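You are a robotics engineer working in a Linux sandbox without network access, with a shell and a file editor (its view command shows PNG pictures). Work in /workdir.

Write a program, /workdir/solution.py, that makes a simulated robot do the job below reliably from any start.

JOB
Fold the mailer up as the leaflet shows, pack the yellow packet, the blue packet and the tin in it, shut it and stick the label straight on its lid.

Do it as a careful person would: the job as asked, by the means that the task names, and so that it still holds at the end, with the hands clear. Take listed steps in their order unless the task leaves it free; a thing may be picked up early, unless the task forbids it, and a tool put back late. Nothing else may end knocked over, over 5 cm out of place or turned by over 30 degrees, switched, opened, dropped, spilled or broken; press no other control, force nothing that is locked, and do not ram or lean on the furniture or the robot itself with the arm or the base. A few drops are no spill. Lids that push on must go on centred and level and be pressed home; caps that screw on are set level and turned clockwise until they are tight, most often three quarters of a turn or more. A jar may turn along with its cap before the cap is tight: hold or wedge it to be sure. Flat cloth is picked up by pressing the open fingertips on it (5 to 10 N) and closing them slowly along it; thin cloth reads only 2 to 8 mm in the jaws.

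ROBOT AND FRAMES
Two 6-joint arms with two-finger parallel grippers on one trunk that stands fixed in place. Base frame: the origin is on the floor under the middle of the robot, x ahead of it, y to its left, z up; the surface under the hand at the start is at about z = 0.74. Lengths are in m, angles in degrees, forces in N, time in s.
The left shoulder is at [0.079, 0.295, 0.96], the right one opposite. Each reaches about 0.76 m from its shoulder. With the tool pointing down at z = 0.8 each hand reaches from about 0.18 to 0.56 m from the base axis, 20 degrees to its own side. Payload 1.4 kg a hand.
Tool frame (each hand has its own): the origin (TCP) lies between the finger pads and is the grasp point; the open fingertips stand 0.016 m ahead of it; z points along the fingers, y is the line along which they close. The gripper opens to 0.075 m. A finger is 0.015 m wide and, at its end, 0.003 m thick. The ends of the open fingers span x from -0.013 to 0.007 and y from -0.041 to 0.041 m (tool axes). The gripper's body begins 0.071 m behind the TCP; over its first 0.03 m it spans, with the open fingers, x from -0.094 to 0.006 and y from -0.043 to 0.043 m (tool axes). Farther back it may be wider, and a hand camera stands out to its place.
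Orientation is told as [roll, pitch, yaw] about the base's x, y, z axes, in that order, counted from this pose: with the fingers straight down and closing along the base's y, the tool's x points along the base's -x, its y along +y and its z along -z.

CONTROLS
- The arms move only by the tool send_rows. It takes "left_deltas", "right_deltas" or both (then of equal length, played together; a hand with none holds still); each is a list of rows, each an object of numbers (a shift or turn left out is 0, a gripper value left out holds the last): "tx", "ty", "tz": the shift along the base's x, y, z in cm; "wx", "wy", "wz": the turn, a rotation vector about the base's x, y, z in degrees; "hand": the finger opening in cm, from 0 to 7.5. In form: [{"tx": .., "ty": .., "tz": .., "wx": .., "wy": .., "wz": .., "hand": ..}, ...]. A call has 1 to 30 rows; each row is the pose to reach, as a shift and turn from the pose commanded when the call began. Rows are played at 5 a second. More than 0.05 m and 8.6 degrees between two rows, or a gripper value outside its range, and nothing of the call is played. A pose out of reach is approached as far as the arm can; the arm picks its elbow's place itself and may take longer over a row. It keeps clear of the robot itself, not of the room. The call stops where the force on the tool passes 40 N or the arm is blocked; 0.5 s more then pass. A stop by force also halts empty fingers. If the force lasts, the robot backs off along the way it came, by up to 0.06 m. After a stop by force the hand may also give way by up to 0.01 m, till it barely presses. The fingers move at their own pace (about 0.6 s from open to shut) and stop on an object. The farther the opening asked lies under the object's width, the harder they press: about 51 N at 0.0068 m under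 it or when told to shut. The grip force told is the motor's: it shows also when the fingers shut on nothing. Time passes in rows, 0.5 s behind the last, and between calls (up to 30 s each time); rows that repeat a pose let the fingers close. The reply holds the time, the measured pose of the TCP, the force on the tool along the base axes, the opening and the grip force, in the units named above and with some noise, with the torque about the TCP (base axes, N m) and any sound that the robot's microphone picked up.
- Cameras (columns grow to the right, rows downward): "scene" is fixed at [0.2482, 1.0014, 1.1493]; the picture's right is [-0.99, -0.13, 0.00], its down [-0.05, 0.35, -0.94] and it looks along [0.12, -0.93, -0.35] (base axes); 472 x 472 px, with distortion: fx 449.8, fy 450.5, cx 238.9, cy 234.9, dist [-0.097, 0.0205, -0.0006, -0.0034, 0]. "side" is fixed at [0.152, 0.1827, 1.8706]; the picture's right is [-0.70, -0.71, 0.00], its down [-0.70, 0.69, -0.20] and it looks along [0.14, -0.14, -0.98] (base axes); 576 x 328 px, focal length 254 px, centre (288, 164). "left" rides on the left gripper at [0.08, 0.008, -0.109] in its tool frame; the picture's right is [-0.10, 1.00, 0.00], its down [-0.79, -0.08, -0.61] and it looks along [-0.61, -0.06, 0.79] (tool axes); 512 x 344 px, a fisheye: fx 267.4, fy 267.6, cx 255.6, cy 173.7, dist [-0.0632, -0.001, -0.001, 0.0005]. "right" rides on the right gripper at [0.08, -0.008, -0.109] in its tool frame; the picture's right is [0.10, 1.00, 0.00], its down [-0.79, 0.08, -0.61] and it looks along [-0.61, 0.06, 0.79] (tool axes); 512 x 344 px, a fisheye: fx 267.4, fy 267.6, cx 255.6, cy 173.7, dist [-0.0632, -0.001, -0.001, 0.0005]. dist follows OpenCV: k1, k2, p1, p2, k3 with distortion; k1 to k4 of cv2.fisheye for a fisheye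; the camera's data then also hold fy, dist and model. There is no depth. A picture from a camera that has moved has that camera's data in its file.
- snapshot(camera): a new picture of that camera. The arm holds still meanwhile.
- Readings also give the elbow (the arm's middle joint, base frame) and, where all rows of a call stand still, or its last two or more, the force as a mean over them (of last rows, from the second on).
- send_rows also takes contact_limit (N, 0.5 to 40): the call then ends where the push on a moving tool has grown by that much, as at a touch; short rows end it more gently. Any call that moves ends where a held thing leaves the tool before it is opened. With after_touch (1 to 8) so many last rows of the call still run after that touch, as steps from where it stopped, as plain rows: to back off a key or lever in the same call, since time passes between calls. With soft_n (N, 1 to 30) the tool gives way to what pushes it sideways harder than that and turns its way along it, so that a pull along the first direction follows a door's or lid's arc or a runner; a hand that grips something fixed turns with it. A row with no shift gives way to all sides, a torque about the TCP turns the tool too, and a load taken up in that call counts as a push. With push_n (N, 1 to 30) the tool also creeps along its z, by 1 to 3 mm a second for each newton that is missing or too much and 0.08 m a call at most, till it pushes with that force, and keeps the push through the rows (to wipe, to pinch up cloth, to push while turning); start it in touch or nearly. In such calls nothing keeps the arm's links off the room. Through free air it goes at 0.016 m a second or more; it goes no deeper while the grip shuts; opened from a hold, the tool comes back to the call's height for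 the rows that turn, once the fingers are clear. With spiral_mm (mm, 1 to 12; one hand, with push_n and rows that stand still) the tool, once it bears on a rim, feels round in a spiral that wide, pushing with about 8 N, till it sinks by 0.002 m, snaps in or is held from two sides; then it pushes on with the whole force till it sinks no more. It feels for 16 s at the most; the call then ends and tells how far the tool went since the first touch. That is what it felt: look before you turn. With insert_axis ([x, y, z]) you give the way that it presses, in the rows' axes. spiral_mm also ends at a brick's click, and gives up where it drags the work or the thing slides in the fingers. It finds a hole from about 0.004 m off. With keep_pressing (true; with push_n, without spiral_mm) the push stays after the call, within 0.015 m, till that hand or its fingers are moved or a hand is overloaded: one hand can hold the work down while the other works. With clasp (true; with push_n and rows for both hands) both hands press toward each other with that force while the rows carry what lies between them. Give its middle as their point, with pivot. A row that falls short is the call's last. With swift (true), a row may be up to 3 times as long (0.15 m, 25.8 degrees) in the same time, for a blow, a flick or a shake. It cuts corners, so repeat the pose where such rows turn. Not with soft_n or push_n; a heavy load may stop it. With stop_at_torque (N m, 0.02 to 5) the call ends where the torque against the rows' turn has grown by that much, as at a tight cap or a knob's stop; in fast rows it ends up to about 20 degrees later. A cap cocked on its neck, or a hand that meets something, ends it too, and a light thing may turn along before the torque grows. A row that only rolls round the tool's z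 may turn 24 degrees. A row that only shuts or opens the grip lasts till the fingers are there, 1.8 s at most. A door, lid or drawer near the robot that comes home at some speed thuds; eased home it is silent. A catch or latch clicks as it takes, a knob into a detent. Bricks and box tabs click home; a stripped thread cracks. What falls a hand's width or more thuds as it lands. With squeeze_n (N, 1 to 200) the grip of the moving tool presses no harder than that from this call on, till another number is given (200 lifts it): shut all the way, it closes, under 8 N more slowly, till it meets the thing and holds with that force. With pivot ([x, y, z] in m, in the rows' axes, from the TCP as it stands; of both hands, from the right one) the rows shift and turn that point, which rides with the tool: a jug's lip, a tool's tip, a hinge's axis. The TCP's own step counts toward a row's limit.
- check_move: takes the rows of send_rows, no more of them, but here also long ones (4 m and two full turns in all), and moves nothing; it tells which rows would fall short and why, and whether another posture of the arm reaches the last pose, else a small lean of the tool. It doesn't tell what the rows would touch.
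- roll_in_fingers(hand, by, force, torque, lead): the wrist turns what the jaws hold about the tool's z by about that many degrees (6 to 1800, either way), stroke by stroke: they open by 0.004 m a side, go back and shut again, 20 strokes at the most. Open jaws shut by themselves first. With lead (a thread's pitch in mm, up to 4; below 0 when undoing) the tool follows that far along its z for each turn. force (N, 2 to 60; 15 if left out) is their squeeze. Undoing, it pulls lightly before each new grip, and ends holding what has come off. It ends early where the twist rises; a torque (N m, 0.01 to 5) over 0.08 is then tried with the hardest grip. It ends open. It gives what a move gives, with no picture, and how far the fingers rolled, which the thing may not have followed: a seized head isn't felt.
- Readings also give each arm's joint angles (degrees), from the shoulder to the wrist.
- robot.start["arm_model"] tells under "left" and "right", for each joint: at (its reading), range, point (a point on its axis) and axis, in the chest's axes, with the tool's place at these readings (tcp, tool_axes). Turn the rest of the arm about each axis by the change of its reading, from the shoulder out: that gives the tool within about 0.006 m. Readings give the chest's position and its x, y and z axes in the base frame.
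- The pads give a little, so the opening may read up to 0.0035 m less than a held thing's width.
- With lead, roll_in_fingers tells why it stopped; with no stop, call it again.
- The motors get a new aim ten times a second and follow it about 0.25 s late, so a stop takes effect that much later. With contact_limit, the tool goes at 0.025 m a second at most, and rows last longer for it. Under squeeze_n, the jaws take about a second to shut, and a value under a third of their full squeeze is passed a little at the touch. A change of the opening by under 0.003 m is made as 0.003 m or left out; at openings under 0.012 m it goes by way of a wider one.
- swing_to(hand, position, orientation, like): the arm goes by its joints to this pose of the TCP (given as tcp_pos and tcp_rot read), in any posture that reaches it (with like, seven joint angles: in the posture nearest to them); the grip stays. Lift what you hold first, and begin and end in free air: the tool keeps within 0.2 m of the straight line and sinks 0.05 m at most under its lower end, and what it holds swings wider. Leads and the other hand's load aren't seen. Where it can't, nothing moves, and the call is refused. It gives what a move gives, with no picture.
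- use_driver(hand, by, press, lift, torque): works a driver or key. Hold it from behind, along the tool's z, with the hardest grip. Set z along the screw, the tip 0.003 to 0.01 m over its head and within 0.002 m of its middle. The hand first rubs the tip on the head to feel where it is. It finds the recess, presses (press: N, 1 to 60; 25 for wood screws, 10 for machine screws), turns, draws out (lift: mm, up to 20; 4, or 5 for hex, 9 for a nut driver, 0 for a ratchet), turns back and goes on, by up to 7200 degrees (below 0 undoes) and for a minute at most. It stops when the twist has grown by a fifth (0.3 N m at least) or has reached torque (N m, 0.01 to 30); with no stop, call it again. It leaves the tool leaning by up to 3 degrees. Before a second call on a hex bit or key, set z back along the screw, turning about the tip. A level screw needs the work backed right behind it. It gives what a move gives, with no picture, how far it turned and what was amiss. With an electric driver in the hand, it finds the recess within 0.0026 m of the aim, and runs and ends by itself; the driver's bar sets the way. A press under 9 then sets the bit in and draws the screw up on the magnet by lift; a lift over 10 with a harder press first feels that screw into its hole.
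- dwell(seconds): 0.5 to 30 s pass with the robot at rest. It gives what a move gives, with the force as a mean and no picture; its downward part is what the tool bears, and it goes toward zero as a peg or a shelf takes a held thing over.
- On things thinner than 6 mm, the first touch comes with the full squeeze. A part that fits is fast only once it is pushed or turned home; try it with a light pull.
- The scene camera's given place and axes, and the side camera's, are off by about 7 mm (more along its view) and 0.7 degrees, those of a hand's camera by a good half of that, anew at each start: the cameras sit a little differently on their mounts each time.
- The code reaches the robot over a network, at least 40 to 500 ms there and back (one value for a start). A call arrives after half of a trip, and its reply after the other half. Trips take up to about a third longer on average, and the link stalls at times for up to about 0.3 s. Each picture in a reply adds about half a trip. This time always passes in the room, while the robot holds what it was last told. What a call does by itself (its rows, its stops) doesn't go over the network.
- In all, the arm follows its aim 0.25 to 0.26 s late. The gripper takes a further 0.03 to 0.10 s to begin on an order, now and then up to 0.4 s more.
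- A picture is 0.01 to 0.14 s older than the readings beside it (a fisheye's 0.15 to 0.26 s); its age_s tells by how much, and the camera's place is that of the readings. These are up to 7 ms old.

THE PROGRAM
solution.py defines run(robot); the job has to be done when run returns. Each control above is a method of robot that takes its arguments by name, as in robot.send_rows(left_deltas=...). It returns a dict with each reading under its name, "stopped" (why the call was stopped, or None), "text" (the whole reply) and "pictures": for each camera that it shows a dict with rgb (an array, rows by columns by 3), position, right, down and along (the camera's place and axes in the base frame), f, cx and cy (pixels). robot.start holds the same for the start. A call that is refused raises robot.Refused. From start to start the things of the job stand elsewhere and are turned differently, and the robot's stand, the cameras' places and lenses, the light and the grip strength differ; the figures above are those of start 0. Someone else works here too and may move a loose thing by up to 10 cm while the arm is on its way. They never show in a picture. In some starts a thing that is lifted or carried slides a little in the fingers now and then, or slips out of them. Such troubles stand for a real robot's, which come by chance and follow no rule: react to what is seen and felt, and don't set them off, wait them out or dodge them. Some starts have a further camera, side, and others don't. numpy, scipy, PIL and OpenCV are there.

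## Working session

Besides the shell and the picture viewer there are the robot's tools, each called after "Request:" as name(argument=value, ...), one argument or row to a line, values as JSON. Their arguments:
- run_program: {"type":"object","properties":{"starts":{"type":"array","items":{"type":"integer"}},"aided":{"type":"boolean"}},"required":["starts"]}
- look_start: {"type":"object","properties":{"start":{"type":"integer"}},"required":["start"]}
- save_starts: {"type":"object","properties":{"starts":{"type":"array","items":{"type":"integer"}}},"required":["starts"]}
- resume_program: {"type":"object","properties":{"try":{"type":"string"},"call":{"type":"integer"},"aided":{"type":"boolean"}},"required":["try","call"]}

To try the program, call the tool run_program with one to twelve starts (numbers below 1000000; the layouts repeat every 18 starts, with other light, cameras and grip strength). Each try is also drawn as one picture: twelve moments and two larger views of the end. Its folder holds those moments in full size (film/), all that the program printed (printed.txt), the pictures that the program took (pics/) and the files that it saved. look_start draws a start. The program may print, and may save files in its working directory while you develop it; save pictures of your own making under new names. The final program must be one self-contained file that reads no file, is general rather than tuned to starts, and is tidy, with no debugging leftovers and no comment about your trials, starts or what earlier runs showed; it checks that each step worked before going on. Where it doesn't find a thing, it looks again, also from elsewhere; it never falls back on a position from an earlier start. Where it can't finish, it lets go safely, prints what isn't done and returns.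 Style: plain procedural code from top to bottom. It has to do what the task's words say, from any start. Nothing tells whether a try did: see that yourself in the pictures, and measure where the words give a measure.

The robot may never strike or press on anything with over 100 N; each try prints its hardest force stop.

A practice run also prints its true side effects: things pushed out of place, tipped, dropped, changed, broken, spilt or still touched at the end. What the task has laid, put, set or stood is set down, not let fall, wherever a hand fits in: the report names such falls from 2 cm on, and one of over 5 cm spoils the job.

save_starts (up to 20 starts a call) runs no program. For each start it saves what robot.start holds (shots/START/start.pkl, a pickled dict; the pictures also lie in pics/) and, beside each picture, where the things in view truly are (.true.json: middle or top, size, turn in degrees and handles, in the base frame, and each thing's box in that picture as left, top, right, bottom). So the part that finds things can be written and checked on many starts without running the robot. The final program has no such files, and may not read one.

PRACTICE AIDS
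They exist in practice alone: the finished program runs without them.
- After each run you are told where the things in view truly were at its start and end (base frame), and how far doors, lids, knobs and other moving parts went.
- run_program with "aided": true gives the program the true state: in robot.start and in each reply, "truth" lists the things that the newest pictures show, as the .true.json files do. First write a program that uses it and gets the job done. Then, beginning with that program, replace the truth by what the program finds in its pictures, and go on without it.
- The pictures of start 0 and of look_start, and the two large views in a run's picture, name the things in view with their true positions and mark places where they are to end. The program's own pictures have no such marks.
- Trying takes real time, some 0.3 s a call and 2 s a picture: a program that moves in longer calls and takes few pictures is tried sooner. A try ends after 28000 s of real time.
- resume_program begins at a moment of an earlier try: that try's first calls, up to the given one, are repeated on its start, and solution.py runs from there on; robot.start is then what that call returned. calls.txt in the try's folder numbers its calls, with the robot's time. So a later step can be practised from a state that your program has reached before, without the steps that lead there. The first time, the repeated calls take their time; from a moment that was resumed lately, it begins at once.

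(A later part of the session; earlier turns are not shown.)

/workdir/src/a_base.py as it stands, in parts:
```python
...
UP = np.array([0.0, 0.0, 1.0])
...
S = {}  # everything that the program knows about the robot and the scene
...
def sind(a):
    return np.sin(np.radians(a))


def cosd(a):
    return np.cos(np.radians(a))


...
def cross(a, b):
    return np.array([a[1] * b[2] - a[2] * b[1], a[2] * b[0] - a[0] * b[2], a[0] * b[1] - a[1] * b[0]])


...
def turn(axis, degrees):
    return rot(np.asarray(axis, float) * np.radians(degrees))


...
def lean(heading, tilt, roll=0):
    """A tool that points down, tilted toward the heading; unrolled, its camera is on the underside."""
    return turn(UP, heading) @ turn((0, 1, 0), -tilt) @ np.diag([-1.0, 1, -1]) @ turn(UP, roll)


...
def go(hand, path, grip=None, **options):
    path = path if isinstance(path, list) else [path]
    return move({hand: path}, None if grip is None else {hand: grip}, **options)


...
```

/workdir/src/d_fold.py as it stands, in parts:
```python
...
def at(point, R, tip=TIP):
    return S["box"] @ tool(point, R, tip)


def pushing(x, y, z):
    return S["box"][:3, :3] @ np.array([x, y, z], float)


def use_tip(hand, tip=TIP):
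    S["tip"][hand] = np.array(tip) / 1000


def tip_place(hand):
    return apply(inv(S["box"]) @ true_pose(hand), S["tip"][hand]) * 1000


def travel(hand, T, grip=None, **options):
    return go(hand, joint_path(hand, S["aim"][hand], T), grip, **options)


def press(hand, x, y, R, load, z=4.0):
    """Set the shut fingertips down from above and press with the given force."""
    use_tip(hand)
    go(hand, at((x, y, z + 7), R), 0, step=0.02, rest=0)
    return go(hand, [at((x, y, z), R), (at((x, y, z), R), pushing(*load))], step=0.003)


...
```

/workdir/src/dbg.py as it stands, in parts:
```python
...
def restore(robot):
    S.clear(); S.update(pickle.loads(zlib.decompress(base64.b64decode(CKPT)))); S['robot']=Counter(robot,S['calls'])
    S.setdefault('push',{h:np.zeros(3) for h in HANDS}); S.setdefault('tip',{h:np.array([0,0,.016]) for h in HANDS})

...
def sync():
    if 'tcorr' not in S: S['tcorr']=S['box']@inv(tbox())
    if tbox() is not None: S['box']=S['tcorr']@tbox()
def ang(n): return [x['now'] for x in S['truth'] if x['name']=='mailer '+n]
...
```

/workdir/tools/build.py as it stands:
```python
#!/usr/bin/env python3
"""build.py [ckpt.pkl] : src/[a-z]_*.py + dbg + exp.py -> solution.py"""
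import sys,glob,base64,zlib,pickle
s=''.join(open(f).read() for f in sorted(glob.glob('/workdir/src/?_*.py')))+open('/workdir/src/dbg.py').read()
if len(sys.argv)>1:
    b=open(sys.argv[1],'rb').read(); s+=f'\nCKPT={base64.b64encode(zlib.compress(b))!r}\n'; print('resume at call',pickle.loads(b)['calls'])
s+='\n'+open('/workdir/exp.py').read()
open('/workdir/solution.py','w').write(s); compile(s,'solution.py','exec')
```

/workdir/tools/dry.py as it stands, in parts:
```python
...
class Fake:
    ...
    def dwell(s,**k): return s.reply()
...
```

Request:
resume_program(
  try="025_start5",
  call=43,
  aided=true,
)

```text
start 5: the program ran to its end; ended at 394 s after 121 calls; force stops 0; side effects: refill is still touched; picture: runs/029_start5/film.png
truly, at the start (base frame, m): mailer middle [0.397, -0.002, 0.741], turned 6.0 degrees; packet middle [0.563, 0.312, 0.748], turned 127.0 degrees; mailer inside top [0.397, 0.002, 0.743], turned 6.0 degrees; packet middle [0.331, 0.41, 0.748], turned 55.0 degrees; tin middle [0.487, 0.504, 0.748], turned 121.0 degrees; label middle [0.266, -0.317, 0.815], turned -97.0 degrees; label feeder middle [0.304, -0.322, 0.777], turned -97.0 degrees; mailer tuck flap middle [0.369, 0.261, 0.741], turned to -0.0 degrees (shut 90.0, open 0.0); mailer left lid wing middle [0.272, 0.164, 0.741], turned to 0.0 degrees (shut 90.0, open 0.0); mailer lid middle [0.378, 0.176, 0.741], turned to -0.0 degrees (shut 90.0, open 0.0); mailer left back ear middle [0.277, 0.074, 0.741], turned to 0.0 degrees (shut 90.0, open 0.0); mailer back wall middle [0.388, 0.088, 0.741], turned to -0.0 degrees (shut 90.0, open 0.0); mailer right lid wing middle [0.484, 0.187, 0.741], turned to 0.0 degrees (shut 90.0, open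 0.0); mailer right back ear middle [0.499, 0.098, 0.741], turned to 0.0 degrees (shut 90.0, open 0.0); mailer left outer wall middle [0.27, -0.016, 0.741], turned to -0.0 degrees (shut 90.0, open 0.0); mailer left front ear middle [0.296, -0.103, 0.741], turned to -0.0 degrees (shut 90.0, open 0.0)
truly, at the end (base frame, m): mailer middle [0.398, -0.003, 0.741], turned 5.0 degrees; packet middle [0.563, 0.312, 0.748], turned 127.0 degrees; mailer inside top [0.398, 0.001, 0.743], turned 5.0 degrees; packet middle [0.331, 0.41, 0.748], turned 55.0 degrees; tin middle [0.487, 0.504, 0.748], turned 121.0 degrees; label middle [0.266, -0.317, 0.815], turned -97.0 degrees; mailer tuck flap middle [0.373, 0.261, 0.742], turned to 1.2 degrees (shut 90.0, open 0.0); mailer front wall middle [0.407, -0.093, 0.742], turned to 0.8 degrees (shut 90.0, open 0.0); mailer back wall middle [0.39, 0.088, 0.741], turned to 0.0 degrees (shut 90.0, open 0.0); mailer left outer wall middle [0.272, -0.015, 0.742], turned to 0.0 degrees (shut 90.0, open 0.0); mailer right outer wall middle [0.525, 0.009, 0.741], turned to 0.0 degrees (shut 90.0, open 0.0); mailer lid middle [0.381, 0.176, 0.741], turned to -0.0 degrees (shut 90.0, open 0.0); mailer left front ear middle [0.296, -0.102, 0.742], turned to -0.0 degrees (shut 90.0, open 0.0); mailer left back ear middle [0.279, 0.075, 0.742], turned to 0.1 degrees (shut 90.0, open 0.0); mailer right front ear middle [0.518, -0.081, 0.742], turned to -0.0 degrees (shut 90.0, open 0.0); mailer right back ear middle [0.501, 0.096, 0.742], turned to 0.0 degrees (shut 90.0, open 0.0)
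truly, parts that move: mailer tuck flap turns from 90 (shut) to 0 (open) degrees: -0 at the start, -0 to 2.2 on the way, 1.2 at the end; mailer left lid wing turns from 90 (shut) to 0 (open) degrees: 0 at the start, 0 to 0.1 on the way, 0.1 at the end; mailer lid turns from 90 (shut) to 0 (open) degrees: -0 at the start, -0.1 to 3.9 on the way, -0 at the end; mailer left back ear turns from 90 (shut) to 0 (open) degrees: 0 at the start, 0 to 0.1 on the way, 0.1 at the end; mailer back wall turns from 90 (shut) to 0 (open) degrees: -0 at the start, -0.2 to 3.9 on the way, 0 at the end; mailer right lid wing turns from 90 (shut) to 0 (open) degrees: 0 at the start, 0 to 0.1 on the way, 0.1 at the end; mailer right back ear turns from 90 (shut) to 0 (open) degrees: 0 at the start, 0 to 0 on the way, 0 at the end; mailer left outer wall turns from 90 (shut) to 0 (open) degrees: -0 at the start, -0.1 to -0 on the way, 0 at the end
(3.5, 18, 13, 14, 28, 0, 30) 0(14.1,2.7,18.4) 0(9.5,4.7,15.6) 0(21.3,0.1,14.0)
(3.5, 20, 8, 12, 35, -10, 25) 0(18.4,-1.5,19.4) 0(12.4,3.5,15.4) 0(20.3,-0.8,11.9)
(3.5, 20, 25, 12, 28, 0, 35) 0(12.9,2.1,19.3) 0(10.6,6.5,14.2) 0(22.5,0.7,11.2)
(3.5, 12, 10, 14, 24, 0, 25) 10(0.0,-0.9,13.6) 16(5.6,4.0,14.5) 21(19.7,2.9,10.6)
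(3.5, 25, 15, 14, 28, 0, 30) 14(2.2,0.0,15.6) 13(2.6,0.6,13.5) 22(19.5,1.9,11.8)
(2.5, 18, 13, 14, 28, 0, 30) 11(0.6,0.3,13.4) 13(4.7,2.7,12.3) 22(19.8,1.9,11.6)
(3.5, 18, 20, 14, 28, 0, 30) 14(2.1,-0.6,15.1) 15(3.2,0.9,14.8) 22(20.3,2.6,11.8)
(3.5, 18, 13, 14, 28, 0, 30) 11(-0.9,-0.4,13.7) 19(7.3,-2.6,14.3) 21(17.9,-0.4,12.1)
(3.5, 20, 8, 12, 35, -10, 25) 8(-2.7,-1.0,10.6) 16(7.0,-3.6,11.7) 20(19.4,-2.4,10.0)
(3.5, 20, 25, 12, 28, 0, 35) 16(1.6,0.8,14.7) 17(6.4,-1.4,12.4) 21(19.4,-0.1,9.8)
(3.5, 12, 10, 14, 24, 0, 25) 11(-0.2,0.2,13.3) 20(8.3,-2.6,15.3) 21(19.3,-0.7,11.0)
(3.5, 25, 15, 14, 28, 0, 30) 12(-0.0,-0.9,14.0) 20(7.5,-3.0,15.1) 21(18.9,-2.4,11.7)
(2.5, 18, 13, 14, 28, 0, 30) 12(-0.5,1.1,14.1) 19(5.7,-2.3,14.9) 22(19.6,-0.8,12.2)
(3.5, 18, 20, 14, 28, 0, 30) 14(0.1,2.4,15.8) 14(1.5,0.9,12.9) 22(19.0,-1.5,12.3)
```

```bash
cd /workdir; cat > exp.py <<'E'
def trial(hand,x,y,heading,sg,flap,N,psi,phi):
    corner = np.array([-7, -20 * sg, 16.0]); ahead = np.array([cosd(heading), sind(heading), 0]); edge = np.array([x, y, 0.0]); use_tip(hand, corner)
    def place(forward, z, yaw, tilt, swing, push=0, down=0):
        R = lean(heading+sg*yaw, tilt, 90 * sg) @ turn((0, 1, 0), -swing)
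        return at(edge + ahead * forward + UP * z, R, corner), pushing(*(ahead * push - UP * down))
    o=(psi,phi,-psi*phi/45); out=[]
    def note(t):
        e=tip_place(hand)-edge; a=lambda n:(ang(n)+[np.nan])[0]
        h=253*sind(a('lid'))+180*sind(a('back wall'))+72*sind(a('front wall'))
        out.append('%s %.1f(%.1f,%.1f,%.1f)'%(t,e[2]-h,e@ahead,e@cross(UP,ahead),e[2]))
    travel(hand, place(-6, 30, *o)[0], 0.04, rest=0)
    go(hand, place(-6, 9, *o), step=0.02, rest=0)
    go(hand, [place(-6, 0, *o), place(-6, 0, *o, down=1.5)], step=0.003)
    edge[2] = tip_place(hand)[2]
    go(hand, place(0, 0, *o, push=2.5, down=1.5), step=0.003)
    edge += ahead * ((tip_place(hand) - edge) @ ahead); note('p')
    go(hand, [place(0, 0, *o, N, 1.5), place(0, 0, *o, N)], step=0.006); note('N')
    go(hand, [place(0, 12, *o, N)], step=0.006); note('up')
    S['reply']=S['robot'].dwell(seconds=3); note('dw')
    for sig in (5,15,25,35): go(hand, [place(0, 12, psi, phi, sig, N)]); note('s%d'%sig)
    print((N,psi,phi),np.round(edge,1),*out)
    go(hand,[place(-10,15,psi,phi,0),place(-10,30,psi,phi,0)],rest=0); sync()
def run(robot):
    restore(robot); robot=S['robot']
    x=-28; hold = lean(-70, 35, -90)
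    travel("left", at((x, 150, 60), hold), 0, rest=0)
    press("left", x, 150, hold, (0, -1, -11))
    for v in [(3.5,18,13),(3.5,20,8),(3.5,20,25),(3.5,8,15),(2,18,13),(5,18,13)]: trial('right',x,-126,90,1,'front wall',*v)
E
python3 tools/build.py runs/025_start5/ck_cal.pkl; python3 tools/dry.py
```

```text
resume at call 43
limits: 0 [] [] {'left': 37, 'right': 25}
```

Request:
resume_program(
  try="025_start5",
  call=43,
  aided=true,
)

```text
start 5: the program ran to its end; ended at 273 s after 75 calls; force stops 0; side effects: refill lid is still touched; picture: runs/030_start5/film.png
truly, at the start (base frame, m): mailer middle [0.397, -0.002, 0.741], turned 6.0 degrees; packet middle [0.563, 0.312, 0.748], turned 127.0 degrees; mailer inside top [0.397, 0.002, 0.743], turned 6.0 degrees; packet middle [0.331, 0.41, 0.748], turned 55.0 degrees; tin middle [0.487, 0.504, 0.748], turned 121.0 degrees; label middle [0.266, -0.317, 0.815], turned -97.0 degrees; label feeder middle [0.304, -0.322, 0.777], turned -97.0 degrees; mailer tuck flap middle [0.369, 0.261, 0.741], turned to -0.0 degrees (shut 90.0, open 0.0); mailer left lid wing middle [0.272, 0.164, 0.741], turned to 0.0 degrees (shut 90.0, open 0.0); mailer lid middle [0.378, 0.176, 0.741], turned to -0.0 degrees (shut 90.0, open 0.0); mailer left back ear middle [0.277, 0.074, 0.741], turned to 0.0 degrees (shut 90.0, open 0.0); mailer back wall middle [0.388, 0.088, 0.741], turned to -0.0 degrees (shut 90.0, open 0.0); mailer right lid wing middle [0.484, 0.187, 0.741], turned to 0.0 degrees (shut 90.0, open 0.0); mailer right back ear middle [0.499, 0.098, 0.741], turned to 0.0 degrees (shut 90.0, open 0.0); mailer left outer wall middle [0.27, -0.016, 0.741], turned to -0.0 degrees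 (shut 90.0, open 0.0); mailer left front ear middle [0.296, -0.103, 0.741], turned to -0.0 degrees (shut 90.0, open 0.0)
truly, at the end (base frame, m): mailer middle [0.397, -0.002, 0.742], turned 6.0 degrees; packet middle [0.563, 0.312, 0.748], turned 127.0 degrees; mailer inside top [0.397, 0.002, 0.743], turned 6.0 degrees; packet middle [0.331, 0.41, 0.748], turned 55.0 degrees; tin middle [0.487, 0.504, 0.748], turned 121.0 degrees; label middle [0.266, -0.317, 0.815], turned -97.0 degrees; mailer lid middle [0.378, 0.176, 0.741], turned to 0.1 degrees (shut 90.0, open 0.0); mailer front wall middle [0.407, -0.092, 0.742], turned to 1.0 degrees (shut 90.0, open 0.0); mailer back wall middle [0.388, 0.088, 0.742], turned to -0.1 degrees (shut 90.0, open 0.0); mailer left lid wing middle [0.272, 0.164, 0.742], turned to 0.1 degrees (shut 90.0, open 0.0); mailer left front ear middle [0.296, -0.103, 0.742], turned to -0.0 degrees (shut 90.0, open 0.0); mailer left back ear middle [0.277, 0.074, 0.742], turned to 0.1 degrees (shut 90.0, open 0.0); mailer tuck flap middle [0.369, 0.261, 0.742], turned to 0.0 degrees (shut 90.0, open 0.0); mailer right lid wing middle [0.484, 0.187, 0.742], turned to 0.1 degrees (shut 90.0, open 0.0); mailer left outer wall middle [0.27, -0.016, 0.742], turned to 0.0 degrees (shut 90.0, open 0.0); mailer right back ear middle [0.499, 0.098, 0.742], turned to 0.0 degrees (shut 90.0, open 0.0)
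truly, parts that move: mailer tuck flap turns from 90 (shut) to 0 (open) degrees: -0 at the start, -0 to -0 on the way, 0 at the end; mailer left lid wing turns from 90 (shut) to 0 (open) degrees: 0 at the start, 0 to 0.1 on the way, 0.1 at the end; mailer lid turns from 90 (shut) to 0 (open) degrees: -0 at the start, -0 to 1.6 on the way, 0.1 at the end; mailer left back ear turns from 90 (shut) to 0 (open) degrees: 0 at the start, 0 to 0.1 on the way, 0.1 at the end; mailer back wall turns from 90 (shut) to 0 (open) degrees: -0 at the start, -0.1 to 1.9 on the way, -0.1 at the end; mailer right lid wing turns from 90 (shut) to 0 (open) degrees: 0 at the start, 0 to 0.1 on the way, 0.1 at the end; mailer right back ear turns from 90 (shut) to 0 (open) degrees: 0 at the start, 0 to 0 on the way, 0 at the end; mailer left outer wall turns from 90 (shut) to 0 (open) degrees: -0 at the start, -0 to -0 on the way, 0 at the end
(3.5, 18, 13) [ -28.  -125.6   -0. ] p 0.2(-0.0,0.5,0.2) N 0.3(0.5,0.5,0.3) up 1.0(0.2,0.4,8.4) dw 0.5(0.3,0.3,8.4) s5 0.7(0.2,-0.3,10.1) s15 1.1(0.2,-0.5,11.0) s25 1.0(0.6,-0.3,12.2) s35 1.3(0.8,-0.4,12.9)
(3.5, 20, 8) [ -28.  -125.8   -0.3] p -0.2(-0.0,1.7,0.2) N 0.3(0.5,1.7,0.5) up 0.8(0.8,1.9,9.8) dw 0.4(0.8,1.9,9.9) s5 0.8(0.6,1.0,11.5) s15 1.0(0.8,1.0,10.8) s25 1.3(0.9,1.1,11.0) s35 17.8(15.0,-5.0,19.3)
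(3.5, 20, 25) [ -28.  -126.1    1. ] p -0.9(-0.0,1.4,0.3) N -0.6(0.5,1.4,0.6) up -0.2(0.7,1.6,9.6) dw 0.0(0.7,1.5,9.8) s5 -0.7(0.4,0.1,10.6) s15 -0.5(0.5,0.1,11.5) s25 0.0(0.5,-0.1,11.6) s35 -0.3(0.5,-0.1,10.7)
(3.5, 8, 15) [ -28.  -125.6   -0.1] p -0.8(0.0,-0.7,0.2) N -0.6(0.5,-0.9,0.4) up 0.2(0.3,-0.9,10.2) dw 0.3(0.4,-0.9,10.3) s5 -0.2(0.8,-1.2,10.8) s15 -0.7(1.1,-1.2,11.8) s25 -1.0(0.9,-1.2,11.5) s35 -0.8(0.9,-1.5,11.3)
(2, 18, 13) [ -28.  -125.7   -0.2] p -0.5(0.0,-0.1,0.4) N -0.4(-0.2,-0.0,0.5) up 0.5(-0.4,0.6,8.8) dw 0.3(-0.3,0.6,8.9) s5 -0.3(-0.6,-0.7,11.5) s15 -0.1(-0.2,-0.6,11.6) s25 -0.1(0.3,-0.6,12.4) s35 -0.1(0.3,-0.4,12.0)
(5, 18, 13) [ -28.  -125.6   -0.3] p -0.4(-0.0,1.4,0.4) N -0.2(1.1,1.3,0.8) up 0.5(1.1,1.1,9.8) dw 0.6(1.2,1.1,9.9) s5 -0.3(1.0,0.7,10.4) s15 0.0(1.3,0.5,10.4) s25 -0.6(1.7,0.4,11.3) s35 -0.4(2.0,0.2,12.5)
```

```bash
cd /workdir && ls -la . src tools runs | head -120
```

```text
.:
total 100
drwxr-xr-x  9 agent agent  4096 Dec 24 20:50 .
drwxr-xr-x 22 root  root   4096 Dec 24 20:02 ..
-rw-r--r--  1 agent agent  1778 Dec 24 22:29 exp.py
-rw-r--r--  1 agent agent  5135 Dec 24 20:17 lib0.py
-rw-r--r--  1 agent agent  2196 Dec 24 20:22 lib1.py
drwxr-xr-x  2 agent agent  4096 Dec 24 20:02 pics
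drwxr-xr-x 32 agent agent  4096 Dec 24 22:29 runs
drwxr-xr-x 20 agent agent  4096 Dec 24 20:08 shots
-rw-r--r--  1 agent agent 39272 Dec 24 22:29 solution.py
drwxr-xr-x  2 agent agent  4096 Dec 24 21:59 src
drwxr-xr-x  3 agent agent  4096 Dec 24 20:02 start0
drwxr-xr-x  2 agent agent  4096 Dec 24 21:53 tmp
drwxr-xr-x  2 agent agent  4096 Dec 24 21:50 tools

runs:
total 128
drwxr-xr-x 32 agent agent 4096 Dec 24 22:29 .
drwxr-xr-x  9 agent agent 4096 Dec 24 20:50 ..
drwxr-xr-x  4 agent agent 4096 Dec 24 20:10 002_start0
drwxr-xr-x  4 agent agent 4096 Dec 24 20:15 003_start3
drwxr-xr-x  4 agent agent 4096 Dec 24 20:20 004_start0
drwxr-xr-x  4 agent agent 4096 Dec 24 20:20 004_start8
drwxr-xr-x  4 agent agent 4096 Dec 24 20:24 005_start8
drwxr-xr-x  4 agent agent 4096 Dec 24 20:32 006_start15
drwxr-xr-x  4 agent agent 4096 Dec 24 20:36 007_start15
drwxr-xr-x  4 agent agent 4096 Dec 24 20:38 008_start15
drwxr-xr-x  4 agent agent 4096 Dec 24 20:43 009_start15
drwxr-xr-x  4 agent agent 4096 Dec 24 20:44 010_start15
drwxr-xr-x  3 agent agent 4096 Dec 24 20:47 011_start15
drwxr-xr-x  3 agent agent 4096 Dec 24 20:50 012_start15
drwxr-xr-x  3 agent agent 4096 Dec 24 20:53 013_start15
drwxr-xr-x  4 agent agent 4096 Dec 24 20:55 014_start15
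drwxr-xr-x  4 agent agent 4096 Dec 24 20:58 015_start15
drwxr-xr-x  4 agent agent 4096 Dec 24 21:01 016_start15
drwxr-xr-x  4 agent agent 4096 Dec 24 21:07 017_start3
drwxr-xr-x  4 agent agent 4096 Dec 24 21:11 018_start3
drwxr-xr-x  3 agent agent 4096 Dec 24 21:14 019_start15
drwxr-xr-x  4 agent agent 4096 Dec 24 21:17 020_start15
drwxr-xr-x  4 agent agent 4096 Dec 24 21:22 021_start15
drwxr-xr-x  4 agent agent 4096 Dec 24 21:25 022_start15
drwxr-xr-x  4 agent agent 4096 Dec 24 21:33 023_start15
drwxr-xr-x  4 agent agent 4096 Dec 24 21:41 024_start15
drwxr-xr-x  4 agent agent 4096 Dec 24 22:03 025_start5
drwxr-xr-x  4 agent agent 4096 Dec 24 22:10 026_start5
drwxr-xr-x  4 agent agent 4096 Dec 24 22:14 027_start5
drwxr-xr-x  3 agent agent 4096 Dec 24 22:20 028_start5
drwxr-xr-x  3 agent agent 4096 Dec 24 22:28 029_start5
drwxr-xr-x  3 agent agent 4096 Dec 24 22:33 030_start5

src:
total 52
drwxr-xr-x 2 agent agent  4096 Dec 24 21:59 .
drwxr-xr-x 9 agent agent  4096 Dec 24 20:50 ..
-rw-r--r-- 1 agent agent 12922 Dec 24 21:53 a_base.py
-rw-r--r-- 1 agent agent 10056 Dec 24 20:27 b_blank.py
-rw-r--r-- 1 agent agent  2243 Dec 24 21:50 c_model.py
-rw-r--r-- 1 agent agent  5653 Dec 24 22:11 d_fold.py
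-rw-r--r-- 1 agent agent  2741 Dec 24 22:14 dbg.py

tools:
total 44
drwxr-xr-x 2 agent agent 4096 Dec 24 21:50 .
drwxr-xr-x 9 agent agent 4096 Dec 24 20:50 ..
-rw-r--r-- 1 agent agent  517 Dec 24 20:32 build.py
-rw-r--r-- 1 agent agent 7607 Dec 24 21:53 design.py
-rw-r--r-- 1 agent agent 1534 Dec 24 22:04 dry.py
-rw-r--r-- 1 agent agent 3941 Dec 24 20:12 fit0.py
-rw-r--r-- 1 agent agent 1670 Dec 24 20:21 fit1.py
-rw-r--r-- 1 agent agent 1422 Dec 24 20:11 geo.py
-rw-r--r-- 1 agent agent 1575 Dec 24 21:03 layouts.py
-rw-r--r-- 1 agent agent  789 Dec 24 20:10 sheet.py
```

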